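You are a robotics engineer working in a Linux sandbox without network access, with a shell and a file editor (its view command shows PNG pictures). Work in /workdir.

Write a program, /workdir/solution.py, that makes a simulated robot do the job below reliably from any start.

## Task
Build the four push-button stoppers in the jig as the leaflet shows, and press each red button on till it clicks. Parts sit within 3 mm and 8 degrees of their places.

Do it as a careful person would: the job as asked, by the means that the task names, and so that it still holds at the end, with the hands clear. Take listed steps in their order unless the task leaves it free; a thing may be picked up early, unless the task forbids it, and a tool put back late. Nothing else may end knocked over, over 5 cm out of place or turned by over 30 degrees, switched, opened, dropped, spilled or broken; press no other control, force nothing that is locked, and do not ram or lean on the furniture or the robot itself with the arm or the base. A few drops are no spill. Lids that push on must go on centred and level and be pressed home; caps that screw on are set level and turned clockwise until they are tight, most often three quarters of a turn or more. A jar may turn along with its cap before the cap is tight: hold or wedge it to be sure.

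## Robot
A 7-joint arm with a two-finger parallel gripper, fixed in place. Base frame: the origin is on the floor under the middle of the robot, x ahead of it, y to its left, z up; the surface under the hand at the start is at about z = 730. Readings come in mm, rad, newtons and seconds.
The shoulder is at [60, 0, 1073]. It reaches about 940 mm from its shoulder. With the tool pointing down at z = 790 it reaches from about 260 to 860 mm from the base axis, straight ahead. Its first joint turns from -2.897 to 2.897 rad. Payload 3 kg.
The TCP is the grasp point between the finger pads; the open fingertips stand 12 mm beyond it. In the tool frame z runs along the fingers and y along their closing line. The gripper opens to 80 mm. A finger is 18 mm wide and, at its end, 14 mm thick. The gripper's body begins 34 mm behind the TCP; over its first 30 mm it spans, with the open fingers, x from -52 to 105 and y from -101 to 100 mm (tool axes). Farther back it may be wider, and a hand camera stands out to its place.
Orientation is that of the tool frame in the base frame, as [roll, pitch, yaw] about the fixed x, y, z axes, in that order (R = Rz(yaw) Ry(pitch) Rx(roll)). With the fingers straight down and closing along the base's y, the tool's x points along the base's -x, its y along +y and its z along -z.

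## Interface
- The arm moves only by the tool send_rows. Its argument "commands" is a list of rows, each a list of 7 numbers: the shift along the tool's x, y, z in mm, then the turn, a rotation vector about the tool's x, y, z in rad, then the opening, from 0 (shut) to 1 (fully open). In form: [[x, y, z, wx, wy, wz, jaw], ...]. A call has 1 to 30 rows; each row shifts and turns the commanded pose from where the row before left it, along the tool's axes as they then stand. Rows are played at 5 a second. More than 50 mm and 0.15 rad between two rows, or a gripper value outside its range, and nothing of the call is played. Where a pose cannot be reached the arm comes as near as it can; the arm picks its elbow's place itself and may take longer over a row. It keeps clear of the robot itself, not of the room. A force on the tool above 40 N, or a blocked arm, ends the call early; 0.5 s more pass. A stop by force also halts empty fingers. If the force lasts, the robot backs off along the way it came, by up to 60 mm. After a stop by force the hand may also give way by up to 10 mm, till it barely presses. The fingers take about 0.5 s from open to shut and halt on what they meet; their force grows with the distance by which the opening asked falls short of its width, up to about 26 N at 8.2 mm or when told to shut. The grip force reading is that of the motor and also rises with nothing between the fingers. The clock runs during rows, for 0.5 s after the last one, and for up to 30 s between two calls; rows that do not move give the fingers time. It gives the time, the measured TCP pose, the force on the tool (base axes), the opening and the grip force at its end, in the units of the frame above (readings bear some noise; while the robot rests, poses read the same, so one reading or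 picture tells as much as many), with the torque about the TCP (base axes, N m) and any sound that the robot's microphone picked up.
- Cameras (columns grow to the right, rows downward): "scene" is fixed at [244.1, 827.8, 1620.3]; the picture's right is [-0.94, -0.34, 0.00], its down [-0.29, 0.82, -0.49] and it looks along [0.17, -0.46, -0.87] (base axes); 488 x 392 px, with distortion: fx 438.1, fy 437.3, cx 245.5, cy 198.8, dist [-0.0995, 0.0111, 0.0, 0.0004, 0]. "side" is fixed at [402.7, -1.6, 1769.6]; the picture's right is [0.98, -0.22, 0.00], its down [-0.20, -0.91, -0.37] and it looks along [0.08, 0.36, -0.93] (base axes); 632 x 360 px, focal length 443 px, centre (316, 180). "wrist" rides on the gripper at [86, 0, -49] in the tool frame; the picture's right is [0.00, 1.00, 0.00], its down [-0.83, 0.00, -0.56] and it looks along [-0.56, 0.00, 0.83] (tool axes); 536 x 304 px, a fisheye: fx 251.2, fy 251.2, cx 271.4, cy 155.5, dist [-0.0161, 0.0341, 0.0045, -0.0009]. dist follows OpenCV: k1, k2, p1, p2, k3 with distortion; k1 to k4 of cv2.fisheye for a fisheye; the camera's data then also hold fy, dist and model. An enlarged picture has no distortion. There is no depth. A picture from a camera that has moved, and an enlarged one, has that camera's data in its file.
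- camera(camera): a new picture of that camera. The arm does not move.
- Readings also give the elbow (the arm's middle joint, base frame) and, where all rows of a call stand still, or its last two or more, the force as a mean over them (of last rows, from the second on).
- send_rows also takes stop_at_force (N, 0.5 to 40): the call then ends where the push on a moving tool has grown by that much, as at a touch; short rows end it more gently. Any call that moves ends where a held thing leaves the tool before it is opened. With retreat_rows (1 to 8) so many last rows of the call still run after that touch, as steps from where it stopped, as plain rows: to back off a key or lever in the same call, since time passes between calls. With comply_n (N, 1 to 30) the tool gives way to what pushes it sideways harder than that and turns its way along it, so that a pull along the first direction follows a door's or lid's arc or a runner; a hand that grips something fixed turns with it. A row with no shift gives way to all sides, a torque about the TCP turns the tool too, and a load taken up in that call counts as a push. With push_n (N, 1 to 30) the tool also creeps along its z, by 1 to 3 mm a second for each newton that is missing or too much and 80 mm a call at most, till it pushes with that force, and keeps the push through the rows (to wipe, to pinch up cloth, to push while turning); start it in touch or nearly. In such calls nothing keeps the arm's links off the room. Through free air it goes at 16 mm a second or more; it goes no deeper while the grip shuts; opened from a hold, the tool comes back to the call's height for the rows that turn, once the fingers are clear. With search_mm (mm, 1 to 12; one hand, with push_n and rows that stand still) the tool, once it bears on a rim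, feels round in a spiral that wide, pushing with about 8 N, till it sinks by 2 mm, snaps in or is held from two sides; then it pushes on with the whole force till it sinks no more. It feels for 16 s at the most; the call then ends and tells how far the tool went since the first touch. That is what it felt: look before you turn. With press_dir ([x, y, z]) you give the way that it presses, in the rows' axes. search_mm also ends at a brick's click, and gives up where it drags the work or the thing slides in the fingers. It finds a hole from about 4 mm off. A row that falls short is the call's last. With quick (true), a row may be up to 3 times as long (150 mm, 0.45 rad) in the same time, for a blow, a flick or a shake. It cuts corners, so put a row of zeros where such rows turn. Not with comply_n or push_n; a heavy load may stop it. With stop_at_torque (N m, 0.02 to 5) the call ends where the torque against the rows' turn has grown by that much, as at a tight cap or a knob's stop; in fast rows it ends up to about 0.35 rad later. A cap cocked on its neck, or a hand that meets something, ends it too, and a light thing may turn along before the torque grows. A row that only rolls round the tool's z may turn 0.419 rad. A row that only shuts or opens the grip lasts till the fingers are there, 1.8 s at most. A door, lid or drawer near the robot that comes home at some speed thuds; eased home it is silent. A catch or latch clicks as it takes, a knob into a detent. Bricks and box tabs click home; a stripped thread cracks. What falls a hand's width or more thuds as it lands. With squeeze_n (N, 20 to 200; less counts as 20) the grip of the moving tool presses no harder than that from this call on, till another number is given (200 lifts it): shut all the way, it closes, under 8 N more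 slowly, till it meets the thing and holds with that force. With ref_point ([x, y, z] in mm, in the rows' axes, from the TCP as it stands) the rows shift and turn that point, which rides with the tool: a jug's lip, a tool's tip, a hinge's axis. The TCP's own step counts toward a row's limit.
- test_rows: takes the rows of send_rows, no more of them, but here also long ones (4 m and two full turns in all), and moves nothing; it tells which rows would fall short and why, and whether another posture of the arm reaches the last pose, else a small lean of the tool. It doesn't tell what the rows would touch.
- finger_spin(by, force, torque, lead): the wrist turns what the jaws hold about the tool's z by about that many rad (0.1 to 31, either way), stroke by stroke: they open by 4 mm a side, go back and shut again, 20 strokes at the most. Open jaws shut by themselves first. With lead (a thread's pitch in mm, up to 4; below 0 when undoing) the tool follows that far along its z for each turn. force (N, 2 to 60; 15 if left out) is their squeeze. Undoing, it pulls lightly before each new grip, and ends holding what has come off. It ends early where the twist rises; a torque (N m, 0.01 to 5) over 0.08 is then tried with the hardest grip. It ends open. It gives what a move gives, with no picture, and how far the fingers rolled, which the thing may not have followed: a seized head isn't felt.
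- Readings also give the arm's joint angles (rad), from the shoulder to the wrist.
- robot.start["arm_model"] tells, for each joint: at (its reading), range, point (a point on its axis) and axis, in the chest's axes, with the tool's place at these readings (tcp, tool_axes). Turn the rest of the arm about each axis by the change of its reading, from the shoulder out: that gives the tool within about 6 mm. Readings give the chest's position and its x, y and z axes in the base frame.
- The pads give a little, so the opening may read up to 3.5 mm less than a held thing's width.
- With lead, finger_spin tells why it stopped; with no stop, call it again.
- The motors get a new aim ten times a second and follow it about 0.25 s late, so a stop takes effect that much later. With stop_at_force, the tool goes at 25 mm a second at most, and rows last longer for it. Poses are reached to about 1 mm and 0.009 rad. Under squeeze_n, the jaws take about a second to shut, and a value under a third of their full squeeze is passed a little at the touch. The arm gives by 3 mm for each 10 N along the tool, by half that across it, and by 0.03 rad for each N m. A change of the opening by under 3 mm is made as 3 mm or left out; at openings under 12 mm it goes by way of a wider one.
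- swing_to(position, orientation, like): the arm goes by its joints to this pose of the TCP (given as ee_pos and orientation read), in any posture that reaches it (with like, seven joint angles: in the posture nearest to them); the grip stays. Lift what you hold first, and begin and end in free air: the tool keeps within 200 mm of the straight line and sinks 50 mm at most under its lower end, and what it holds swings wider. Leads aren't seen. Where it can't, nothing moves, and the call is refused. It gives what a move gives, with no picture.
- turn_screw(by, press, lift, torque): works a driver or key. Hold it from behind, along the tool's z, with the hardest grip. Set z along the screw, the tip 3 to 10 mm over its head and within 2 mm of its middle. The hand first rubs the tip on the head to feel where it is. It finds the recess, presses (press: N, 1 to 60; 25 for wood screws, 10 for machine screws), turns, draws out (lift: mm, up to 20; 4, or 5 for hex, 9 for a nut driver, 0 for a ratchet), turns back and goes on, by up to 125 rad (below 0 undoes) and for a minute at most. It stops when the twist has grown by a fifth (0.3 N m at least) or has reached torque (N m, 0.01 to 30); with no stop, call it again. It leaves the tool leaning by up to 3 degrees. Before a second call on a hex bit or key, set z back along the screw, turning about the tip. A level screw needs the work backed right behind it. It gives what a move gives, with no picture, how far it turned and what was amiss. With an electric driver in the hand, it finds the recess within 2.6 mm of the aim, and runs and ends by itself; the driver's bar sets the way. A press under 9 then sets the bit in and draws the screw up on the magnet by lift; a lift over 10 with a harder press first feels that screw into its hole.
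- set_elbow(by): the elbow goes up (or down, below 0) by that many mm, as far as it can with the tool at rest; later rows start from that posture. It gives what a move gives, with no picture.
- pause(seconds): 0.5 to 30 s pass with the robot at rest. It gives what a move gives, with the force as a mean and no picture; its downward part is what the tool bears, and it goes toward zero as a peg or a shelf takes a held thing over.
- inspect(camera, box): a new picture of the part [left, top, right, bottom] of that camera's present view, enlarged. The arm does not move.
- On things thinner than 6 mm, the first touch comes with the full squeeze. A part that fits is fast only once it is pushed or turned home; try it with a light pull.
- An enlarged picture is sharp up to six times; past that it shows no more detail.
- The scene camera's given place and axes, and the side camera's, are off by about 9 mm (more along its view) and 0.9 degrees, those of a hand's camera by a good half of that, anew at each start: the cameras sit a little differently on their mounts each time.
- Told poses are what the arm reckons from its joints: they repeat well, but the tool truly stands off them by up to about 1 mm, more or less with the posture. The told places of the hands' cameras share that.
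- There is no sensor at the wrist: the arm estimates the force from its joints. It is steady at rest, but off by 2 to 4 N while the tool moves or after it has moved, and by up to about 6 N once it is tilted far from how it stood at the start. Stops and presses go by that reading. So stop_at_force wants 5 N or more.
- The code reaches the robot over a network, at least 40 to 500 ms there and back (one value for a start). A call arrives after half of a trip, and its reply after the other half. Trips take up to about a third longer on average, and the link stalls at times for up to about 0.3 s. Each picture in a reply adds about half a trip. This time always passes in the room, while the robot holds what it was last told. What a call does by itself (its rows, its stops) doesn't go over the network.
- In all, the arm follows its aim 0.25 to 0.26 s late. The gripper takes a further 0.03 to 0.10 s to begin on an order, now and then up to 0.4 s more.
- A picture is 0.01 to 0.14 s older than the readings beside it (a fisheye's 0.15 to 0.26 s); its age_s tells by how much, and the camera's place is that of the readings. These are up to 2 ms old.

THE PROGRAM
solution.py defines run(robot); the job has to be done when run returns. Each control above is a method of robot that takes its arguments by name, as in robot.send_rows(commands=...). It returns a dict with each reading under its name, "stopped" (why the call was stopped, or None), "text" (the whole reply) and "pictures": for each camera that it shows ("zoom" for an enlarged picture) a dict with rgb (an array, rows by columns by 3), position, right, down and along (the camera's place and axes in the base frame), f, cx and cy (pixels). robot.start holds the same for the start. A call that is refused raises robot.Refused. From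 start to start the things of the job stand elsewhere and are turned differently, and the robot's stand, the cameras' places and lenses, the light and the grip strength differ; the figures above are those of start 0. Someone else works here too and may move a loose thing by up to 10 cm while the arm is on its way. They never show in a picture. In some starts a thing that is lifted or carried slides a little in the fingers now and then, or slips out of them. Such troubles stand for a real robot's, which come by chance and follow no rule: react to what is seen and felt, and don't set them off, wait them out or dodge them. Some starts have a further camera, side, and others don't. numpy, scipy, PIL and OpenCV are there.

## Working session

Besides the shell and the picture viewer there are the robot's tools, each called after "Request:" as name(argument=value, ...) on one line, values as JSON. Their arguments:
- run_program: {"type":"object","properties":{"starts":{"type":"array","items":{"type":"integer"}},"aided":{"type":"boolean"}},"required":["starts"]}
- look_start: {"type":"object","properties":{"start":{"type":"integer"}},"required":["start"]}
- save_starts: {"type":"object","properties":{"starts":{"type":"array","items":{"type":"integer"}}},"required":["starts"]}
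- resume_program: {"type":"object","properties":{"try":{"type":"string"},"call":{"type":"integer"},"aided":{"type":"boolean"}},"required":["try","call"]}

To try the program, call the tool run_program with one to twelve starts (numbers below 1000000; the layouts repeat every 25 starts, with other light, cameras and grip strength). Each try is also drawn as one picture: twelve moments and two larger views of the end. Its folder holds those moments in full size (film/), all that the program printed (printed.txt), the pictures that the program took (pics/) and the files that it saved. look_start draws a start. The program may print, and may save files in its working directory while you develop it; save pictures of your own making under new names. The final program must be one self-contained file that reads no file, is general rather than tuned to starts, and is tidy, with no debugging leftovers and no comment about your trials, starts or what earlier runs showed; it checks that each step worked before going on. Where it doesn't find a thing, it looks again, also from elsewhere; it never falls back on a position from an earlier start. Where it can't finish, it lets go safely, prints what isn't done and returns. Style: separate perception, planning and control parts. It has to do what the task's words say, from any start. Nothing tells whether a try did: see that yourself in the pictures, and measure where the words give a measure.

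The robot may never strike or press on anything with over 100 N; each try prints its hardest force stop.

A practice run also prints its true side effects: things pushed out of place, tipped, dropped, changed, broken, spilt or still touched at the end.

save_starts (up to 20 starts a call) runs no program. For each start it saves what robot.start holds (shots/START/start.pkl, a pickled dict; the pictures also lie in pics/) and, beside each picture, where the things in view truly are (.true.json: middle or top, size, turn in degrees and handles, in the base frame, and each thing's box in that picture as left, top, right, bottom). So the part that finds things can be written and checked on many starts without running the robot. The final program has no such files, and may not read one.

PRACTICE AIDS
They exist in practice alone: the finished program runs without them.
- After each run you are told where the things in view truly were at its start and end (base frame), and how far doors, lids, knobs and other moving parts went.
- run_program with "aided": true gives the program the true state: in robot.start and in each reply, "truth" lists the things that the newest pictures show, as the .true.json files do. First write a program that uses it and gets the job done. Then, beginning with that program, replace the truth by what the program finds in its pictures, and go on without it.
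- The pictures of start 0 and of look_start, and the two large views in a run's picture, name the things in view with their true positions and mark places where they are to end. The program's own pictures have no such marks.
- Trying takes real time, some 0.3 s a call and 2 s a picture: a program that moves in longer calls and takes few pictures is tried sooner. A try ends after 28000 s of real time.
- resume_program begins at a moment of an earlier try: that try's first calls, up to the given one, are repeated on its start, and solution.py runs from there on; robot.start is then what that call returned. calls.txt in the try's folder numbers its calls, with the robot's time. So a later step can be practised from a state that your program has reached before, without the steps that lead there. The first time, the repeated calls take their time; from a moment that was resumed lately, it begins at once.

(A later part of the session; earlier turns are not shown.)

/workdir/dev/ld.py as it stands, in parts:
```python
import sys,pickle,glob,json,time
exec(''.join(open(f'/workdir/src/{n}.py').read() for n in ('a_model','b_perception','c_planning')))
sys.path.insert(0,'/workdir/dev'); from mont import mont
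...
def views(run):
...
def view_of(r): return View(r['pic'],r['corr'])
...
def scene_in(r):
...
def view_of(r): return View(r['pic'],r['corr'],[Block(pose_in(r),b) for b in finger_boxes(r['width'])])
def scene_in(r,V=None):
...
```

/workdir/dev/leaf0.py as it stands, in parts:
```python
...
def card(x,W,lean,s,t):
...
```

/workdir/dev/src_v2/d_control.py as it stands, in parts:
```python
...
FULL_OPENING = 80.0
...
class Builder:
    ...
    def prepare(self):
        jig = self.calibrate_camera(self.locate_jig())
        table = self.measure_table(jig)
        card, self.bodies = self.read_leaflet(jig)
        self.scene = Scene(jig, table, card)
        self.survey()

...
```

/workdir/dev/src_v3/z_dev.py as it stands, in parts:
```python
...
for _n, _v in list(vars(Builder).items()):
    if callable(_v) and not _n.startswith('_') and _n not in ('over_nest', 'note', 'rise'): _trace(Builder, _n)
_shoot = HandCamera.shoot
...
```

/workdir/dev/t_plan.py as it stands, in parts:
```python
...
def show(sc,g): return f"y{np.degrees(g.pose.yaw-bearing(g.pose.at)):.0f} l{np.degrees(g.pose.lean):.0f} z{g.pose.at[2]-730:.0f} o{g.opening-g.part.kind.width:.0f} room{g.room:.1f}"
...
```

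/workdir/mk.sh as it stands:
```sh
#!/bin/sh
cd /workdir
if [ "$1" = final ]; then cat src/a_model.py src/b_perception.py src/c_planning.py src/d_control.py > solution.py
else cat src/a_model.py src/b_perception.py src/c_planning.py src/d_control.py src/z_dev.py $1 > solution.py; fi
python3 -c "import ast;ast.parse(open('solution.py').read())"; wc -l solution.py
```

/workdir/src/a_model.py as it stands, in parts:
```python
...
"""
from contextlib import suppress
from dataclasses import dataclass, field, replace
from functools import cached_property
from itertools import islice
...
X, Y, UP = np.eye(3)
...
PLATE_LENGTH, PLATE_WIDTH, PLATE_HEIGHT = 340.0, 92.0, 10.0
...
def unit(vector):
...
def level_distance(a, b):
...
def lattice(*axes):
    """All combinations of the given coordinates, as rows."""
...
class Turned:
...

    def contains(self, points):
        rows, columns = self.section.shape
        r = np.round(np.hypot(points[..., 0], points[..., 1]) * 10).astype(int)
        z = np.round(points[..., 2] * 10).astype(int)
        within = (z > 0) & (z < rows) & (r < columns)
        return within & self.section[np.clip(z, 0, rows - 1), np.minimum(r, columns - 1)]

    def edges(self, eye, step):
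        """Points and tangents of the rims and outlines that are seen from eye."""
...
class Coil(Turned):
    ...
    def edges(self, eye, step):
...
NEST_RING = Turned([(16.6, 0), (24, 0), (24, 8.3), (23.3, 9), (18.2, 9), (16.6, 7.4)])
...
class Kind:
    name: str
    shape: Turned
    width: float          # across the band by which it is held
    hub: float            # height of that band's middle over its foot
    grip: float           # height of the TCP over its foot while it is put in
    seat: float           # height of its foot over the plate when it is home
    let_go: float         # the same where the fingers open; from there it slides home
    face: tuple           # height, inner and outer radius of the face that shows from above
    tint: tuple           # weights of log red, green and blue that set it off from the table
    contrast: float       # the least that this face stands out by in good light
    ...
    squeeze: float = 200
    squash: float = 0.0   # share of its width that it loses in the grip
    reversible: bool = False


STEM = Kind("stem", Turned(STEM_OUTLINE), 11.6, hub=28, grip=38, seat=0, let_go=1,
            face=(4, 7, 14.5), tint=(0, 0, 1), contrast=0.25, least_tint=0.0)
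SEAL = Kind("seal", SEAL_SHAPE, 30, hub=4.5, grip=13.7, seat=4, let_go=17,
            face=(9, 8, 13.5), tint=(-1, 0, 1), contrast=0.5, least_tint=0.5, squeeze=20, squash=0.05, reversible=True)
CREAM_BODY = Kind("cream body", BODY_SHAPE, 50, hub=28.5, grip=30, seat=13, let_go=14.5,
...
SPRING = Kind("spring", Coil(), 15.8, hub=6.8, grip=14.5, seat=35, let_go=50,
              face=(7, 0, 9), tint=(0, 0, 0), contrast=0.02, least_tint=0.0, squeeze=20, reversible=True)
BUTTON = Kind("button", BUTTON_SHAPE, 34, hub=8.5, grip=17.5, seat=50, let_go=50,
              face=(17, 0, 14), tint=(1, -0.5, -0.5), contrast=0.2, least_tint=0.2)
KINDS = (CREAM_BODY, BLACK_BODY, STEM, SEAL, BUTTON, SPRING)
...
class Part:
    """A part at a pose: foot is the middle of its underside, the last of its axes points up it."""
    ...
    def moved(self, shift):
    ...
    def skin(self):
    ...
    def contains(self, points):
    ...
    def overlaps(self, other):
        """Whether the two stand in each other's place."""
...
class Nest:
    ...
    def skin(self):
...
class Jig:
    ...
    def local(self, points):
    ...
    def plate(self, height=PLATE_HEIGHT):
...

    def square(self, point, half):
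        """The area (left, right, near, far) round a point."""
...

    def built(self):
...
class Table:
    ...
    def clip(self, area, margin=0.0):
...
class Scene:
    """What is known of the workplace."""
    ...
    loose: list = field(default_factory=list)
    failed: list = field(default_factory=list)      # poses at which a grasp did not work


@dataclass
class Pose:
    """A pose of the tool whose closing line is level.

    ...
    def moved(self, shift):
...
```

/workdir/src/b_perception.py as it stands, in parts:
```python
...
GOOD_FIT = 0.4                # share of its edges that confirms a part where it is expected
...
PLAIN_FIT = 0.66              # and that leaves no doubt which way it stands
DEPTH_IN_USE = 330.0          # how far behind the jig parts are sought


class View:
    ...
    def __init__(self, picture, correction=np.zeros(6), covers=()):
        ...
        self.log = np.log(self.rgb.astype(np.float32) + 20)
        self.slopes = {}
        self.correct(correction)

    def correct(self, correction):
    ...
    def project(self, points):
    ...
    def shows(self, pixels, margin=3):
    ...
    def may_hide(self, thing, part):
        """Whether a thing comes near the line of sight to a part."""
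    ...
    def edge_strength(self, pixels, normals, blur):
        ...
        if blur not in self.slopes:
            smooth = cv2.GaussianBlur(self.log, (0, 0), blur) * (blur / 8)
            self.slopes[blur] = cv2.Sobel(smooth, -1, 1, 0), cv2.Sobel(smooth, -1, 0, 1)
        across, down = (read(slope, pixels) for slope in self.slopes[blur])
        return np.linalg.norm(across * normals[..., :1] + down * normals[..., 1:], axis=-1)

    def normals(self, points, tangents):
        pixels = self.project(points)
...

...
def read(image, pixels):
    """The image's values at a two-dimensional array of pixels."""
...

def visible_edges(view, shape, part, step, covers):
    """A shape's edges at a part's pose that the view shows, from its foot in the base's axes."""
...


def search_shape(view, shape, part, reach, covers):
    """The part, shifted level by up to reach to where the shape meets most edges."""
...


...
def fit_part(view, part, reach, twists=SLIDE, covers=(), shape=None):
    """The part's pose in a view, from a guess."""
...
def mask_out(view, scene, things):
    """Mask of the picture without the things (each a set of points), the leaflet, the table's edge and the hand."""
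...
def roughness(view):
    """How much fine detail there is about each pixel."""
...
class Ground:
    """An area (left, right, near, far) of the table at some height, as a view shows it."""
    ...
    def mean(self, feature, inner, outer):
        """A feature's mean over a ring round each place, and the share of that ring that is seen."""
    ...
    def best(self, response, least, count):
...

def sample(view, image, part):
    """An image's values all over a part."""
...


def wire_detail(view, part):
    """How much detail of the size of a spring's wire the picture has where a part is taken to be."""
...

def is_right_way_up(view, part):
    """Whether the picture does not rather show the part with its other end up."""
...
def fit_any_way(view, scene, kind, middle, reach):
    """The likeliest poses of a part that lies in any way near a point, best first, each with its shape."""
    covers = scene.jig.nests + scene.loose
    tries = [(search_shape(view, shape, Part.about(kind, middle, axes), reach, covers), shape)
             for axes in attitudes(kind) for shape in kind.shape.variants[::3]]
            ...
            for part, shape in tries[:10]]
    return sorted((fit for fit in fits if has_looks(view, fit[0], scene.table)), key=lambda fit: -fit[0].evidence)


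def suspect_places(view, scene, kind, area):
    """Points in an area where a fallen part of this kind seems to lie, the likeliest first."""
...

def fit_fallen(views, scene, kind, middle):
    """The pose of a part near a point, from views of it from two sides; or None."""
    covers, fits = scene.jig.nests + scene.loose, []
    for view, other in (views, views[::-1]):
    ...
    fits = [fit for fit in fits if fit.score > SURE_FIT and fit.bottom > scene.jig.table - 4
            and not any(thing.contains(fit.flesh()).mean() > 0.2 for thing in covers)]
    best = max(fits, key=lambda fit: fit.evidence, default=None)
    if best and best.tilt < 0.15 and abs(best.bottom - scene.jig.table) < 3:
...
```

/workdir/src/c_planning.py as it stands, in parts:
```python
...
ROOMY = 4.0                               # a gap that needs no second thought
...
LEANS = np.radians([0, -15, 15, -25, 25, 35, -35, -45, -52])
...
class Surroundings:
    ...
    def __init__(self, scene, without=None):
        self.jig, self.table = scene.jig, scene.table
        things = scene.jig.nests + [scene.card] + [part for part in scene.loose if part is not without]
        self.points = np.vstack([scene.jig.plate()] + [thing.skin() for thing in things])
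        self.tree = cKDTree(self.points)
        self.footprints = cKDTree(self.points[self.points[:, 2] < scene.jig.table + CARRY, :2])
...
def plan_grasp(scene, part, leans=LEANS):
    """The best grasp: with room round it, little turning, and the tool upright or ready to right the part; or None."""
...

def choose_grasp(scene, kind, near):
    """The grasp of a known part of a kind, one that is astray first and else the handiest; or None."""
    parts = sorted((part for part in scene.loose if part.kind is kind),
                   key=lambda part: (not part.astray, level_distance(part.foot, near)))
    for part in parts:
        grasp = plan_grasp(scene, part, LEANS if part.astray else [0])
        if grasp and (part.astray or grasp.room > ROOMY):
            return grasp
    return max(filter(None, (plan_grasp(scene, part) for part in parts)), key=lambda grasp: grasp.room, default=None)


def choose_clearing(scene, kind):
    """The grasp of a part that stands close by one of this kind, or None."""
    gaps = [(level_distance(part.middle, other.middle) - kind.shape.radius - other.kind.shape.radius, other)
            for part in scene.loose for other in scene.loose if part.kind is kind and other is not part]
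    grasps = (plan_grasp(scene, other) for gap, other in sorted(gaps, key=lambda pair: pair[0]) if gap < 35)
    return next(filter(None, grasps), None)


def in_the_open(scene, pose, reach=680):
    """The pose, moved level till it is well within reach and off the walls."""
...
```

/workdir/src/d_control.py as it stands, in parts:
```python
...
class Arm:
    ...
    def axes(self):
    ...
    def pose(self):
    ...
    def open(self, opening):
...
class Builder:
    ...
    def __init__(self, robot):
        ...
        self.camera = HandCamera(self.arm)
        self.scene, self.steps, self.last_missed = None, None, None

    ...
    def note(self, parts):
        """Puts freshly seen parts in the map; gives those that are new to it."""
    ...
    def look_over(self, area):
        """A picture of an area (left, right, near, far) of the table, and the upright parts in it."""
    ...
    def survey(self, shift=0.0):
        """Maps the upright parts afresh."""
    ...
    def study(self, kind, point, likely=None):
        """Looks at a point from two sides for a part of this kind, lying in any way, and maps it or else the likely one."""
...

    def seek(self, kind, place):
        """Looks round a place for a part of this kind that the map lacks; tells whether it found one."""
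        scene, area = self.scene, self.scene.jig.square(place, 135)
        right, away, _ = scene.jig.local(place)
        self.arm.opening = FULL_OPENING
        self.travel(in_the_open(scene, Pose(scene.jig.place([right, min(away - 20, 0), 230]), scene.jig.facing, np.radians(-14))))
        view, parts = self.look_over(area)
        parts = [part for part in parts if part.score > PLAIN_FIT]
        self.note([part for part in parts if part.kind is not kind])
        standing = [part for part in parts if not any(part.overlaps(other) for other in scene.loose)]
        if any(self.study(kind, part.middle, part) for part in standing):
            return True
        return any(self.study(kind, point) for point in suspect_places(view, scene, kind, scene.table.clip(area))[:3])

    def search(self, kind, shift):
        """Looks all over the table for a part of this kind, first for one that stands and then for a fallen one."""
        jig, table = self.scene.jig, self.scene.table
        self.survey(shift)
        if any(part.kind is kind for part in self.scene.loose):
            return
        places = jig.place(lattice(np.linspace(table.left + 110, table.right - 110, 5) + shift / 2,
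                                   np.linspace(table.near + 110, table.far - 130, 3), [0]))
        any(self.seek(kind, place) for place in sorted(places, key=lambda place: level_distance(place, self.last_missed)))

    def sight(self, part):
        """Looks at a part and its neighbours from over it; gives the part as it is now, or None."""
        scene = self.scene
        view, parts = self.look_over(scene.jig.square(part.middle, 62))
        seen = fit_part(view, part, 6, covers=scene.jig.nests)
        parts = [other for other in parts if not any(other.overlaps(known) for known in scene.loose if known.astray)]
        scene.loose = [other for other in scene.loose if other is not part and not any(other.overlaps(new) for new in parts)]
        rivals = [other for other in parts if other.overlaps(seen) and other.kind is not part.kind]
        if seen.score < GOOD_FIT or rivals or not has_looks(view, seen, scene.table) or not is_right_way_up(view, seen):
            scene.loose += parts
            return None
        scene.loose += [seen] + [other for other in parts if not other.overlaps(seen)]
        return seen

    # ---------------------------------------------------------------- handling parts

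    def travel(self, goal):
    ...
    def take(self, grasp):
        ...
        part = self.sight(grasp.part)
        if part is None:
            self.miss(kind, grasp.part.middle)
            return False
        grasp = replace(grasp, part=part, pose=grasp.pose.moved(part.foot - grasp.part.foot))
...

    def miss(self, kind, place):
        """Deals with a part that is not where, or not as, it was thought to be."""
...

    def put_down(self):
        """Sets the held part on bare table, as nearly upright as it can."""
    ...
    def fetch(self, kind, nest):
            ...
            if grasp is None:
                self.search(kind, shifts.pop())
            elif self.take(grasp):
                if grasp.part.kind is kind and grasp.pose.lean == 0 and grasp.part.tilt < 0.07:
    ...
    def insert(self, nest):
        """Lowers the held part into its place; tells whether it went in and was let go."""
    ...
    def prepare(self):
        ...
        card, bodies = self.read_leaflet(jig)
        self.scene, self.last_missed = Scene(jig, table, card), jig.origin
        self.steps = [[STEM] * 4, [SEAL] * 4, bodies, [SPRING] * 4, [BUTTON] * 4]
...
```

View /tmp/m.png

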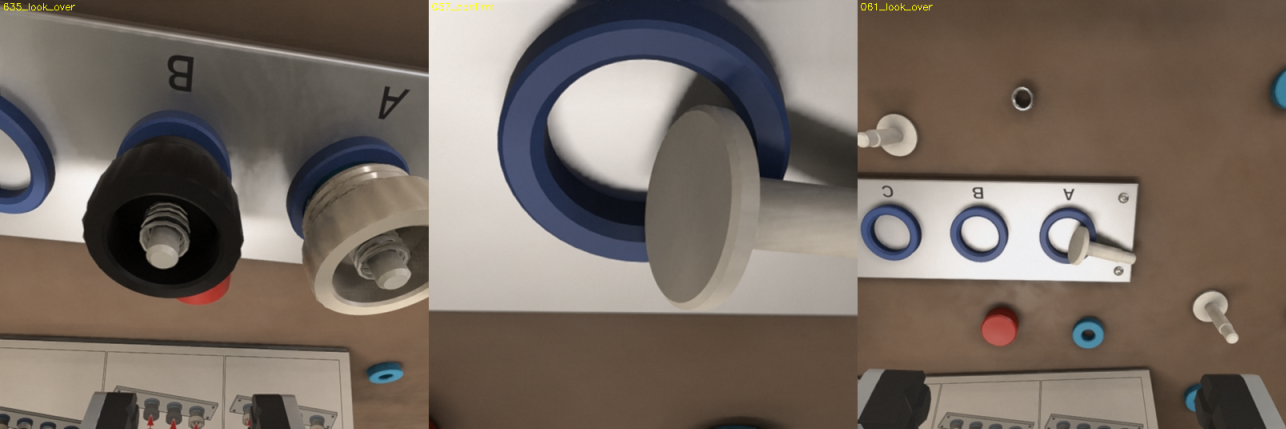

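```bash
cd /workdir; cat > dev/sub.py <<'E'
def sub(p,a,b):
    p='/workdir/src/'+{'a':'a_model','b':'b_perception','c':'c_planning','d':'d_control','z':'z_dev'}[p]+'.py'
    s=open(p).read(); assert s.count(a)==1,(p,a,s.count(a)); open(p,'w').write(s.replace(a,b))
def between(p,a,b,new):
    p='/workdir/src/'+{'a':'a_model','b':'b_perception','c':'c_planning','d':'d_control','z':'z_dev'}[p]+'.py'
    s=open(p).read(); assert s.count(a)==1,(p,a,s.count(a)); i=s.index(a); j=s.index(b,i); open(p,'w').write(s[:i]+new+s[j:])
E
python3 - <<'E'
exec(open('/workdir/dev/sub.py').read())
sub('a','''    def square(self, point, half):''','''    def contains(self, points):
        return (abs(self.local(points)) < [PLATE_LENGTH / 2, PLATE_WIDTH / 2, PLATE_HEIGHT]).all(-1)

    def square(self, point, half):''')
sub('a','''    failed: list = field(default_factory=list)      # poses at which a grasp did not work
''','''    failed: list = field(default_factory=list)      # poses at which a grasp did not work

    def around(self, part=None):
        """The nests, with what is in them, and the loose parts but one."""
        return self.jig.nests + [other for other in self.loose if other is not part]
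''')
between('b','def visible_edges','def search_shape','''def in_sight(view, points, part, covers):
    """Which of a part's points are hidden by none of the covers, nor by the hand."""
    sight, seen = unit(view.eye - points), np.ones(len(points), bool)
    for cover in view.covers + list(covers):
        if view.may_hide(cover, part):
            seen &= ~cover.contains(points[:, None] + sight[:, None] * np.arange(1, 110, 1.5)[:, None]).any(1)
    return seen


def visible_edges(view, shape, part, step, covers):
    """A shape's edges at a part's pose that the view shows, from its foot in the base's axes."""
    points, tangents = shape.edges((view.eye - part.foot) @ part.axes, step)
    points, tangents = points @ part.axes.T, tangents @ part.axes.T
    pixels = view.project(points + part.foot)
    cells = np.round(pixels / max(0.7 * step * view.scale(part.foot), 1.0)) @ [1, 1e4]
    distinct = np.unique(cells, return_index=True)[1]
    distinct = distinct[view.shows(pixels[distinct])]
    seen = distinct[in_sight(view, points[distinct] + part.foot, part, covers)]
    return points[seen], tangents[seen]


''')
between('b','def sample(view','def is_right_way_up','''def bare_flesh(view, part, covers):
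    """Points spread through a part, less those that are hidden."""
    flesh = part.flesh()[::len(part.kind.shape.flesh) // 300 + 1]
    return flesh[in_sight(view, flesh, part, covers)], len(flesh)


def wire_detail(view, part):
    """How much detail of the size of a spring's wire there is about each pixel."""
    grey, scale = view.log.mean(-1), view.scale(part.foot)
    return abs(cv2.GaussianBlur(grey, (0, 0), max(0.5, 0.3 * scale)) - cv2.GaussianBlur(grey, (0, 0), 1.2 * scale))


def is_hidden(view, part, covers):
    return in_sight(view, part.skin(), part, covers).mean() < 0.4


def has_looks(view, part, table, covers=()):
    """Whether the picture has the part's colour, or a spring's detail, where the part is taken to show."""
    flesh = part.flesh()[::len(part.kind.shape.flesh) // 300 + 1]
    pixels = np.clip(view.project(flesh[in_sight(view, flesh, part, covers)]), 0, view.size - 1)[None]
    if pixels.size == 0:
        return False
    excess = read(view.log, pixels)[0] - table.colour
    if (np.median(abs(excess[:, 2] - excess[:, 0] - 0.2)) > 0.28) != (part.kind in (SEAL, BUTTON)):
        return False
    if part.kind is SPRING:
        return read(wire_detail(view, part), pixels).mean() > 0.045
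    return np.percentile(excess @ part.kind.tint, 80) > part.kind.least_tint


''')
between('b','def bare_flesh','def wire_detail','')
sub('b','''    covers = scene.jig.nests + scene.loose
    tries''','''    covers = scene.around()
    tries''')
sub('b','if has_looks(view, fit[0], scene.table)), key','if has_looks(view, fit[0], scene.table, covers)), key')
between('b','def suspect_places','def fit_fallen','''def suspect_places(view, scene, kind, place):
    """Points round a place where a fallen part of this kind seems to lie, the likeliest first."""
    jig = scene.jig
    corners = jig.place(np.array([(-1, -1, 1), (1, -1, 1), (1, 1, 1), (-1, 1, 1)]) * [PLATE_LENGTH / 2, PLATE_WIDTH / 2, PLATE_HEIGHT])
    rim = [np.array([a, b, a - PLATE_HEIGHT * UP, b - PLATE_HEIGHT * UP]) for a, b in zip(corners, np.roll(corners, 1, 0))]
    rings, parts = [nest.floor + NEST_RING.skin for nest in jig.nests], scene.loose + jig.built()
    known = rings + [part.skin() for part in parts]
    ground = Ground(view, jig, scene.table.clip(jig.square(place, LOOK_ROUND)), 5 + kind.shape.radius * 0.7, mask_out(view, scene, rim + known))
    detail, seen = ground.mean(roughness(view), 0, kind.shape.radius + 3)
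    places = ground.best(detail * seen, 0.006, 5)
    solid = np.vstack(known + [jig.plate()])
    for spot in place[:2] + lattice(np.arange(-60, 61, 30), np.arange(-60, 61, 30)):          # on top of other things
        under = solid[np.linalg.norm(solid[:, :2] - spot, axis=1) < 20]
        if len(under):
            places.append(np.append(spot, min(under[:, 2].max() + 8, jig.table + 55)))
    fresh = mask_out(view, scene, [part.skin() for part in parts if part.kind is kind] + rings * (kind is SEAL))
    fits = [fit for place in places for fit, _ in fit_any_way(view, scene, kind, place, kind.shape.radius + 6)[:2]
            if fit.score > GOOD_FIT and read(fresh, view.project(fit.skin())[None]).mean() > 0.25]
    suspects = []
    for fit in sorted(fits, key=lambda fit: -fit.evidence):
        if all(level_distance(fit.middle, other) > 20 for other in suspects):
            suspects.append(fit.middle)
    return suspects


''')
sub('b','covers, fits = scene.jig.nests + scene.loose, []','covers, fits = scene.around(), []')
sub('b','for thing in covers)]\n    best','for thing in covers + [scene.jig])]\n    best')
sub('b','DEPTH_IN_USE = 330.0          # how far behind the jig parts are sought\n','DEPTH_IN_USE = 330.0          # how far behind the jig parts are sought\nLOOK_ROUND = 135.0            # and how far round a place, in one picture\n')
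sub('c','''        things = scene.jig.nests + [scene.card] + [part for part in scene.loose if part is not without]
        self.points = np.vstack([scene.jig.plate()] + [thing.skin() for thing in things])
''','''        self.points = np.vstack([scene.jig.plate(), scene.card.skin()] + [thing.skin() for thing in scene.around(without)])
''')
between('c','def choose_grasp','def choose_clearing','''def choose_grasp(scene, kind, near):
    """The grasp of a known part of a kind, or None: one that is astray first, else the handiest, an awkward one last."""
    def awkward(part):
        return sum(level_distance(pose.at, part.middle) < 35 for pose in scene.failed) > 3

    parts = sorted((part for part in scene.loose if part.kind is kind),
                   key=lambda part: (not part.astray, level_distance(part.foot, near)))
    for choice in ([part for part in parts if not awkward(part)], parts):
        for part in choice:
            grasp = plan_grasp(scene, part, LEANS if part.astray else [0])
            if grasp and (part.astray or grasp.room > ROOMY):
                return grasp
        grasps = list(filter(None, (plan_grasp(scene, part) for part in choice)))
        if grasps:
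            return max(grasps, key=lambda grasp: grasp.room)
    return None


''')
between('d','    def seek(self','    # ---------------------------------------------------------------- handling parts','''    def seek(self, kind, place):
        """Looks round a place for a part of this kind that the map lacks; tells whether it found one."""
        scene = self.scene
        right, away, _ = scene.jig.local(place)
        self.arm.opening = FULL_OPENING
        self.travel(in_the_open(scene, Pose(scene.jig.place([right, min(away - 20, 0), 230]), scene.jig.facing, np.radians(-14))))
        view, parts = self.look_over(scene.jig.square(place, LOOK_ROUND))
        parts = [part for part in parts if part.score > PLAIN_FIT]
        self.note([part for part in parts if part.kind is not kind])
        standing = [part for part in parts if not any(part.overlaps(other) for other in scene.loose)]
        if any(self.study(kind, part.middle, part) for part in standing):
            return True
        return any(self.study(kind, point) for point in suspect_places(view, scene, kind, place)[:3])

    def lacks(self, kind):
        """Whether the map has fewer parts of this kind than the job takes."""
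        return sum(part.kind is kind for part in self.scene.loose + self.scene.jig.built()) < sum(step.count(kind) for step in self.steps)

    def search(self, kind, place, shift=0.0):
        """Looks for the parts of this kind that the map lacks, from a place outward over the table."""
        jig, table = self.scene.jig, self.scene.table
        others = jig.place(lattice(np.linspace(table.left + 110, table.right - 110, 5) + shift / 2,
                                   np.linspace(table.near + 110, table.far - 130, 3), [0]))
        for lookout in [place, *sorted(others, key=lambda other: level_distance(other, place))]:
            if self.lacks(kind):
                self.seek(kind, lookout)

    def sight(self, part):
        """Looks at a part and its neighbours from over it; gives the part as it is now, or None."""
        scene, covers = self.scene, self.scene.around(part)
        view, parts = self.look_over(scene.jig.square(part.middle, 62))
        parts = [other for other in parts if not any(other.overlaps(known) for known in scene.loose if known.astray)]
        seen = part
        if not is_hidden(view, part, covers):
            seen = fit_part(view, part, 6, covers=covers)
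            rivals = [other for other in parts if other.overlaps(seen) and other.kind is not part.kind]
            if seen.score < GOOD_FIT or rivals or not has_looks(view, seen, scene.table, covers) or not is_right_way_up(view, seen):
                seen = None
        scene.loose = [other for other in scene.loose if other is not part and not any(other.overlaps(new) for new in parts)]
        scene.loose += [seen] + [other for other in parts if not other.overlaps(seen)] if seen else parts
        return seen

''')
between('d','    def miss(self','    def put_down','')
s=open('/workdir/src/d_control.py').read()
s=s.replace('self.miss(','self.search(')
open('/workdir/src/d_control.py','w').write(s)
sub('d','''        if part is None:
            self.search(kind, grasp.part.middle)''','''        if part is None:
            scene.failed.append(grasp.pose)
            self.search(kind, grasp.part.middle)''')
sub('d','''                self.search(kind, shifts.pop())
''','''                self.survey(shifts[-1])
                self.search(kind, nest.floor, shifts.pop())
''')
sub('d','self.scene, self.steps, self.last_missed = None, None, None','self.scene, self.steps = None, None')
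sub('d','self.scene, self.last_missed = Scene(jig, table, card), jig.origin','self.scene = Scene(jig, table, card)')
sub('z',"('over_nest', 'note', 'rise')","('over_nest', 'note', 'rise', 'lacks')")
E
cat > /tmp/t1.py <<'E'
exec(open('/workdir/dev/ld.py').read())
for run,n,kind,place in (('019_start0',61,STEM,[401.2,445.3,803]),('019_start8',244,SEAL,[435.4,312,824]),('019_start3',210,SEAL,[598,-121,820]),('019_start0',627,BUTTON,[440,445,820]),('019_start0',558,SPRING,[454,390,820]),('019_start3',138,STEM,[598,-196,820])):
    V=views(run); r=V[n]; v=view_of(r); sc=scene_in(r); t=time.time()
    S=suspect_places(v,sc,kind,np.array(place,float))
    known=[p for p in sc.loose+sc.jig.built()]
    print(run,n,kind.name,[s.round().tolist() for s in S[:4]],len(S),[t['centre'] for t in r['truth'] if kind.name in t['name'] and not any(np.linalg.norm(p.middle-t['centre'])<6 for p in known)],round(time.time()-t))
V=views('019_start0'); r=V[635]; v=view_of(r); sc=scene_in(r)
p=[p for p in sc.loose if p.astray][0]; print(in_sight(v,p.skin(),p,sc.around(p)).mean(),has_looks(v,p,sc.table,sc.around(p)))
E
python3 /tmp/t1.py
```

```text
019_start0 61 stem [[451.0, 391.0, 744.0], [407.0, 435.0, 744.0], [498.0, 345.0, 743.0], [386.0, 442.0, 753.0]] 13 [[387.0, 474.0, 752.0]] 68
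019_start8 244 seal [[393.0, 294.0, 781.0]] 1 [[394.0, 295.0, 772.0]] 46
019_start3 210 seal [] 0 [[87.0, 393.0, 4.0]] 43
019_start0 627 button [[473.0, 430.0, 755.0]] 1 [] 56
019_start0 558 spring [[415.0, 367.0, 778.0], [439.0, 367.0, 782.0], [524.0, 342.0, 751.0], [408.0, 416.0, 782.0]] 12 [[418.0, 374.0, 747.0]] 97
019_start3 138 stem [[592.0, -263.0, 750.0], [637.0, -186.0, 750.0], [592.0, -133.0, 747.0], [587.0, -202.0, 750.0]] 15 [[636.0, -186.0, 749.0]] 51
0.25 True
```

```bash
cd /workdir; python3 - <<'E'
exec(open('/workdir/dev/sub.py').read())
sub('b','''        self.slopes = {}
        self.correct(correction)
''','''        self.slopes, self.heeded = {}, np.float32(1)
        self.correct(correction)
''')
sub('b','''            smooth = cv2.GaussianBlur(self.log, (0, 0), blur) * (blur / 8)
            self.slopes[blur] = cv2.Sobel(smooth, -1, 1, 0), cv2.Sobel(smooth, -1, 0, 1)
''','''            self.slopes[blur] = [cv2.GaussianBlur(cv2.Sobel(self.log, -1, *order) * self.heeded, (0, 0), blur) * (blur / 8)
                                 for order in ((1, 0), (0, 1))]
''')
sub('b','''    def normals(self, points, tangents):''','''    def without(self, points):
        """The view, blind to the edges at these points."""
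        other, marks = copy(self), np.ones(self.rgb.shape[:2], np.uint8)
        for point, pixel in zip(points, self.project(points)):
            if self.shows(pixel, -5):
                cv2.circle(marks, np.round(pixel).astype(int).tolist(), round(1.2 + 0.5 * self.scale(point)), 0, -1)
        other.slopes, other.heeded = {}, np.float32(marks[..., None])
        return other

    def normals(self, points, tangents):''')
sub('a','from contextlib import suppress\n','from contextlib import suppress\nfrom copy import copy\n')
between('b','def suspect_places','def fit_fallen','''def known_edges(view, scene):
    """Points on the edges that the jig and the mapped parts make in a view."""
    jig, covers = scene.jig, scene.around()
    corners = np.array([(-1, -1), (1, -1), (1, 1), (-1, 1)]) * [PLATE_LENGTH / 2, PLATE_WIDTH / 2]
    rim = np.vstack([np.linspace(a, b, 400) for a, b in zip(corners, np.roll(corners, 1, 0))])
    things = [(NEST_RING, Part(STEM, nest.floor)) for nest in jig.nests]
    things += [(part.kind.shape.variants[0], part) for part in scene.loose + jig.built()]
    return np.vstack([jig.place(np.insert(rim, 2, height, axis=1)) for height in (0, PLATE_HEIGHT)]
                     + [part.foot + visible_edges(view, shape, part, 0.7, covers)[0] for shape, part in things])


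def suspect_places(view, scene, kind, place):
    """Points round a place where a fallen part of this kind seems to lie, the likeliest first."""
    jig, edges = scene.jig, known_edges(view, scene)
    rings, parts = [nest.floor + NEST_RING.skin for nest in jig.nests], scene.loose + jig.built()
    known, view = rings + [part.skin() for part in parts], view.without(edges)
    mask = mask_out(view, scene, known) * cv2.erode(view.heeded, np.ones((7, 7)))
    ground = Ground(view, jig, scene.table.clip(jig.square(place, LOOK_ROUND)), 5 + kind.shape.radius * 0.7, mask)
    detail, seen = ground.mean(roughness(view), 0, kind.shape.radius + 3)
    places = ground.best(detail * seen, 0.006, 5)
    solid = np.vstack(known + [jig.plate()])
    for spot in place[:2] + lattice(np.arange(-60, 61, 30), np.arange(-60, 61, 30)):          # on top of other things
        under = solid[np.linalg.norm(solid[:, :2] - spot, axis=1) < 20]
        if len(under):
            places.append(np.append(spot, min(under[:, 2].max() + 8, jig.table + 55)))
    fresh = mask_out(view, scene, [part.skin() for part in parts if kind in (part.kind, SPRING)] + rings * (kind is SEAL))
    fits = [fit for place in places for fit, _ in fit_any_way(view, scene, kind, place, kind.shape.radius + 6)[:2]
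            if fit.score > GOOD_FIT and read(fresh, view.project(fit.skin())[None]).mean() > 0.25]
    suspects = []
    for fit in sorted(fits, key=lambda fit: -fit.evidence):
        if all(level_distance(fit.middle, other.middle) > 20 for other in suspects):
            suspects.append(fit)
    return suspects


''')
E
sed -i 's/\[s.round().tolist() for s in S\[:4\]\]/[(s.middle.round().tolist(),round(float(s.score),2),round(s.evidence)) for s in S[:4]]/' /tmp/t1.py; sed -i '/^V=views/,$d' /tmp/t1.py; python3 /tmp/t1.py
```

```text
019_start0 61 stem [([468.0, 524.0, 748.0], 0.54, 35), ([383.0, 472.0, 746.0], 0.53, 29), ([363.0, 462.0, 752.0], 0.49, 25), ([473.0, 458.0, 747.0], 0.46, 16)] 7 [[387.0, 474.0, 752.0]] 48
019_start8 244 seal [([393.0, 294.0, 780.0], 0.61, 60), ([481.0, 258.0, 756.0], 0.45, 8)] 2 [[394.0, 295.0, 772.0]] 35
019_start3 210 seal [] 0 [[87.0, 393.0, 4.0]] 29
019_start0 627 button [([476.0, 431.0, 751.0], 0.72, 60), ([457.0, 421.0, 788.0], 0.52, 29)] 2 [] 36
019_start0 558 spring [([417.0, 369.0, 773.0], 0.63, 51), ([380.0, 420.0, 734.0], 0.56, 40), ([396.0, 239.0, 738.0], 0.48, 12), ([429.0, 346.0, 743.0], 0.42, 3)] 4 [[418.0, 374.0, 747.0]] 90
019_start3 138 stem [([525.0, -122.0, 752.0], 0.81, 92), ([634.0, -185.0, 760.0], 0.72, 85), ([680.0, -231.0, 748.0], 0.58, 43), ([661.0, -198.0, 752.0], 0.57, 42)] 14 [[636.0, -186.0, 749.0]] 51
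```

```bash
cd /workdir; python3 - <<'E'
exec(open('/workdir/dev/sub.py').read())
sub('b','''    fresh = mask_out(view, scene, [part.skin() for part in parts if kind in (part.kind, SPRING)] + rings * (kind is SEAL))
''','''    fresh = mask_out(view, scene, [part.skin() for part in parts if part.kind is kind or not kind.vivid] + rings * (kind is SEAL))
''')
sub('b','''            suspects.append(fit)
    return suspects
''','''            suspects.append(fit)
    return [come_to_rest(view, scene, fit).middle for fit in suspects[:3]]
''')
sub('b','''def suspect_places(''','''def come_to_rest(view, scene, part):
    """The part, moved on along the line of sight till it bears on something."""
    step = 2 * unit(part.middle - view.eye)
    while part.bottom > scene.jig.table + 1 and not any(thing.contains(part.flesh()).any() for thing in scene.around() + [scene.jig]):
        part = part.moved(step)
    return part


def suspect_places(''')
sub('b','(part.kind in (SEAL, BUTTON))','part.kind.vivid')
sub('a','''    reversible: bool = False
''','''    reversible: bool = False
    vivid: bool = False   # strongly coloured
''')
sub('a','''least_tint=0.5, squeeze=20, squash=0.05, reversible=True)''','''least_tint=0.5, vivid=True,
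            squeeze=20, squash=0.05, reversible=True)''')
sub('a','contrast=0.2, least_tint=0.2)','contrast=0.2, least_tint=0.2, vivid=True)')
sub('d','suspect_places(view, scene, kind, place)[:3])','suspect_places(view, scene, kind, place))')
E
sed -i 's/\[(s.middle.round.*S\[:4\]\]/[s.round().tolist() for s in S]/' /tmp/t1.py; python3 /tmp/t1.py
cat > /tmp/t2.py <<'E'
exec(open('/workdir/dev/ld.py').read())
import cProfile,pstats
V=views('019_start0'); r=V[558]; v=view_of(r); sc=scene_in(r)
cProfile.run('suspect_places(v,sc,SPRING,np.array([454,390,820.]))','/tmp/prof'); pstats.Stats('/tmp/prof').sort_stats('cumtime').print_stats(14)
E
python3 /tmp/t2.py | tail -18 | cut -c1-120
```

```text
019_start0 61 stem [[468.0, 524.0, 748.0], [383.0, 472.0, 746.0], [363.0, 462.0, 752.0]] 3 [[387.0, 474.0, 752.0]] 49
019_start8 244 seal [[393.0, 295.0, 773.0], [481.0, 258.0, 756.0]] 2 [[394.0, 295.0, 772.0]] 39
019_start3 210 seal [] 0 [[87.0, 393.0, 4.0]] 34
019_start0 627 button [[476.0, 431.0, 751.0], [457.0, 421.0, 788.0]] 2 [] 45
019_start0 558 spring [[421.0, 374.0, 746.0], [380.0, 420.0, 734.0], [396.0, 239.0, 738.0]] 3 [[418.0, 374.0, 747.0]] 104
019_start3 138 stem [[638.0, -185.0, 751.0], [680.0, -231.0, 748.0], [661.0, -198.0, 752.0]] 3 [[636.0, -186.0, 749.0]] 68

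   ncalls  tottime  percall  cumtime  percall filename:lineno(function)
        1    0.000    0.000  116.999  116.999 {built-in method builtins.exec}
        1    0.002    0.002  116.999  116.999 <string>:1(<module>)
        1    0.010    0.010  116.997  116.997 <string>:917(suspect_places)
       29    0.115    0.004  116.325    4.011 <string>:887(fit_any_way)
     5568    5.785    0.001   89.267    0.016 <string>:692(search_shape)
     6170    1.248    0.000   53.795    0.009 <string>:680(visible_edges)
    15196    8.367    0.001   28.603    0.002 <string>:458(edge_strength)
     6151   11.633    0.002   27.319    0.004 <string>:117(edges)
     6460    2.389    0.000   24.541    0.004 <string>:671(in_sight)
      580    0.371    0.001   23.583    0.041 <string>:725(refine_shape)
   507556   23.543    0.000   23.543    0.000 {method 'reduce' of 'numpy.ufunc' objects}
    61280   14.878    0.000   14.923    0.000 <string>:432(project)
    37243    0.106    0.000   12.670    0.000 {method 'sum' of 'numpy.ndarray' objects}
```

```bash
cd /workdir; ./mk.sh dev/exp9.py
```

```text
1905 solution.py
```

Request:
run_program(starts=[1,2,6,11], aided=true)

```text
start 1: the program ran to its end; ended at 1321 s after 535 calls; force stops 0; side effects: none; picture: runs/020_start1/film.png
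truly, at the start (base frame, mm): valve stem middle [37.0, 462.0, 758.0], turned 79.0 degrees; valve seal middle [241.0, 621.0, 734.0], turned 9.0 degrees; cream stopper body middle [652.0, 44.0, 749.0], turned -7.0 degrees; button spring middle [96.0, 503.0, 737.0], turned 116.0 degrees; valve stem middle [238.0, 520.0, 758.0], turned -56.0 degrees; valve seal middle [310.0, 563.0, 734.0], turned 166.0 degrees; black stopper body middle [443.0, 30.0, 749.0], turned 60.0 degrees; button spring middle [350.0, 596.0, 737.0], turned -48.0 degrees; valve stem middle [182.0, 318.0, 758.0], turned -116.0 degrees; valve seal middle [470.0, 640.0, 734.0], turned 144.0 degrees; black stopper body middle [716.0, 144.0, 749.0], turned 76.0 degrees; button spring middle [376.0, 295.0, 737.0], turned 58.0 degrees; valve stem middle [288.0, 341.0, 758.0], turned -158.0 degrees; valve seal middle [181.0, 591.0, 734.0], turned -118.0 degrees; cream stopper body middle [568.0, 124.0, 749.0], turned 47.0 degrees; button spring middle [287.0, 207.0, 737.0], turned -108.0 degrees
truly, at the end (base frame, mm): valve stem middle [37.0, 462.0, 758.0], turned 79.0 degrees; valve seal middle [384.0, 392.0, 749.0], turned -56.0 degrees; cream stopper body middle [652.0, 44.0, 749.0], turned -7.0 degrees; button spring middle [96.0, 503.0, 737.0], turned 116.0 degrees; valve stem middle [384.0, 391.0, 768.0], turned -57.0 degrees; valve seal middle [330.0, 444.0, 749.0], turned 2.0 degrees; black stopper body middle [384.0, 392.0, 772.0], turned 56.0 degrees; button spring middle [331.0, 444.0, 782.0], turned -53.0 degrees; valve stem middle [182.0, 318.0, 758.0], turned -116.0 degrees; valve seal middle [470.0, 640.0, 734.0], turned 144.0 degrees; black stopper body middle [716.0, 144.0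, 749.0], turned 76.0 degrees; button spring middle [384.0, 392.0, 782.0], turned 56.0 degrees; valve stem middle [331.0, 444.0, 768.0], turned -75.0 degrees; valve seal middle [181.0, 591.0, 734.0], turned -118.0 degrees; cream stopper body middle [330.0, 445.0, 772.0], turned 43.0 degrees; button spring middle [287.0, 207.0, 737.0], turned -108.0 degrees
Not done: (experiment ok)

start 2: the program ran to its end; ended at 855 s after 436 calls; force stops 0; side effects: none; picture: runs/020_start2/film.png
truly, at the start (base frame, mm): valve stem middle [311.0, 598.0, 758.0], turned 56.0 degrees; valve seal middle [302.0, 293.0, 734.0], turned -135.0 degrees; cream stopper body middle [679.0, 275.0, 749.0], turned -128.0 degrees; button spring middle [377.0, 587.0, 737.0], turned -92.0 degrees; valve stem middle [184.0, 466.0, 758.0], turned -135.0 degrees; valve seal middle [232.0, 351.0, 734.0], turned -95.0 degrees; black stopper body middle [460.0, 131.0, 749.0], turned -30.0 degrees; button spring middle [489.0, 222.0, 737.0], turned -130.0 degrees; valve stem middle [128.0, 446.0, 758.0], turned -69.0 degrees; valve seal middle [509.0, 449.0, 734.0], turned 101.0 degrees; black stopper body middle [378.0, 347.0, 749.0], turned 133.0 degrees; button spring middle [615.0, 356.0, 737.0], turned -123.0 degrees; valve stem middle [169.0, 590.0, 758.0], turned 106.0 degrees; valve seal middle [301.0, 399.0, 734.0], turned -27.0 degrees; cream stopper body middle [594.0, -23.0, 749.0], turned 43.0 degrees; push button middle [713.0, 217.0, 739.0], turned 31.0 degrees
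truly, at the end (base frame, mm): valve stem middle [402.0, 444.0, 768.0], turned 59.0 degrees; valve seal middle [302.0, 293.0, 734.0], turned -135.0 degrees; cream stopper body middle [402.0, 444.0, 772.0], turned -143.0 degrees; valve stem middle [455.0, 392.0, 768.0], turned -65.0 degrees; valve seal middle [232.0, 351.0, 734.0], turned -95.0 degrees; black stopper body middle [460.0, 131.0, 749.0], turned -30.0 degrees; button spring middle [489.0, 222.0, 737.0], turned -130.0 degrees; valve stem middle [128.0, 446.0, 758.0], turned -69.0 degrees; valve seal middle [401.0, 444.0, 749.0], turned -66.0 degrees; black stopper body middle [455.0, 391.0, 772.0], turned 136.0 degrees; button spring middle [455.0, 391.0, 782.0], turned -108.0 degrees; valve stem middle [169.0, 590.0, 758.0], turned 106.0 degrees; valve seal middle [454.0, 391.0, 749.0], turned -30.0 degrees; cream stopper body middle [594.0, -23.0, 749.0], turned 43.0 degrees; button spring middle [636.0, 178.0, 737.0], turned 147.0 degrees; push button middle [713.0, 217.0, 739.0], turned 31.0 degrees
Not done: (experiment ok)

start 6: the program ran to its end; ended at 2069 s after 737 calls; force stops 0; side effects: none; picture: runs/020_start6/film.png
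truly, at the start (base frame, mm): valve stem middle [191.0, 483.0, 758.0], turned -173.0 degrees; valve seal middle [327.0, 381.0, 734.0], turned 12.0 degrees; cream stopper body middle [552.0, 115.0, 749.0], turned 0.0 degrees; button spring middle [425.0, 275.0, 737.0], turned 115.0 degrees; valve stem middle [299.0, 612.0, 758.0], turned -167.0 degrees; valve seal middle [482.0, 224.0, 734.0], turned 45.0 degrees; black stopper body middle [893.0, 89.0, 749.0], turned -9.0 degrees; button spring middle [554.0, -5.0, 737.0], turned 48.0 degrees; valve stem middle [306.0, 533.0, 758.0], turned 45.0 degrees; valve seal middle [271.0, 414.0, 734.0], turned 42.0 degrees; black stopper body middle [857.0, 199.0, 749.0], turned -73.0 degrees; button spring middle [699.0, 208.0, 737.0], turned -103.0 degrees; valve stem middle [582.0, 401.0, 758.0], turned -12.0 degrees; valve seal middle [349.0, 267.0, 734.0], turned -174.0 degrees; cream stopper body middle [631.0, 355.0, 749.0], turned -144.0 degrees; button spring middle [674.0, 315.0, 737.0], turned -32.0 degrees
truly, at the end (base frame, mm): valve stem middle [191.0, 483.0, 758.0], turned -173.0 degrees; valve seal middle [437.0, 410.0, 749.0], turned -10.0 degrees; cream stopper body middle [552.0, 115.0, 749.0], turned 0.0 degrees; button spring middle [371.0, 360.0, 737.0], turned 63.0 degrees; valve stem middle [299.0, 612.0, 758.0], turned -167.0 degrees; valve seal middle [491.0, 355.0, 749.0], turned 48.0 degrees; black stopper body middle [893.0, 89.0, 749.0], turned -9.0 degrees; button spring middle [554.0, -5.0, 737.0], turned 48.0 degrees; valve stem middle [490.0, 355.0, 768.0], turned -145.0 degrees; valve seal middle [271.0, 414.0, 734.0], turned 42.0 degrees; black stopper body middle [490.0, 355.0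, 772.0], turned -77.0 degrees; button spring middle [436.0, 409.0, 782.0], turned -141.0 degrees; valve stem middle [437.0, 409.0, 768.0], turned -24.0 degrees; valve seal middle [349.0, 267.0, 734.0], turned -174.0 degrees; cream stopper body middle [437.0, 409.0, 772.0], turned -127.0 degrees; button spring middle [490.0, 355.0, 782.0], turned 27.0 degrees
Not done: (experiment ok)

start 11: the program ran to its end; ended at 1223 s after 502 calls; force stops 0; side effects: none; picture: runs/020_start11/film.png
truly, at the start (base frame, mm): valve stem middle [290.0, 412.0, 758.0], turned 51.0 degrees; valve seal middle [392.0, 316.0, 734.0], turned 39.0 degrees; cream stopper body middle [426.0, 397.0, 749.0], turned -177.0 degrees; button spring middle [345.0, 557.0, 737.0], turned -157.0 degrees; valve stem middle [542.0, 486.0, 758.0], turned -19.0 degrees; valve seal middle [237.0, 465.0, 734.0], turned -126.0 degrees; black stopper body middle [701.0, 219.0, 749.0], turned -88.0 degrees; button spring middle [168.0, 466.0, 737.0], turned 87.0 degrees; valve stem middle [290.0, 658.0, 758.0], turned -177.0 degrees; valve seal middle [173.0, 551.0, 734.0], turned -108.0 degrees; black stopper body middle [563.0, 211.0, 749.0], turned -15.0 degrees; button spring middle [378.0, 266.0, 737.0], turned -3.0 degrees; valve stem middle [293.0, 331.0, 758.0], turned 47.0 degrees; valve seal middle [311.0, 520.0, 734.0], turned -37.0 degrees; cream stopper body middle [778.0, 141.0, 749.0], turned 174.0 degrees; button spring middle [398.0, 581.0, 737.0], turned -63.0 degrees
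truly, at the end (base frame, mm): valve stem middle [437.0, 479.0, 768.0], turned 52.0 degrees; valve seal middle [491.0, 427.0, 749.0], turned 66.0 degrees; cream stopper body middle [426.0, 397.0, 749.0], turned -177.0 degrees; button spring middle [345.0, 564.0, 737.0], turned -160.0 degrees; valve stem middle [404.0, 643.0, 758.0], turned -33.0 degrees; valve seal middle [237.0, 465.0, 734.0], turned -126.0 degrees; black stopper body middle [702.0, 219.0, 749.0], turned -89.0 degrees; button spring middle [168.0, 466.0, 737.0], turned 87.0 degrees; valve stem middle [290.0, 658.0, 758.0], turned -177.0 degrees; valve seal middle [173.0, 551.0, 734.0], turned -108.0 degrees; black stopper body middle [491.0, 427.0, 772.0], turned -37.0 degrees; button spring middle [490.0, 426.0, 782.0], turned -4.0 degrees; valve stem middle [491.0, 427.0, 768.0], turned 27.0 degrees; valve seal middle [437.0, 478.0, 749.0], turned 127.0 degrees; cream stopper body middle [437.0, 479.0, 772.0], turned -176.0 degrees; push button middle [491.0, 427.0, 798.0], turned 16.0 degrees
Not done: (experiment ok)
```

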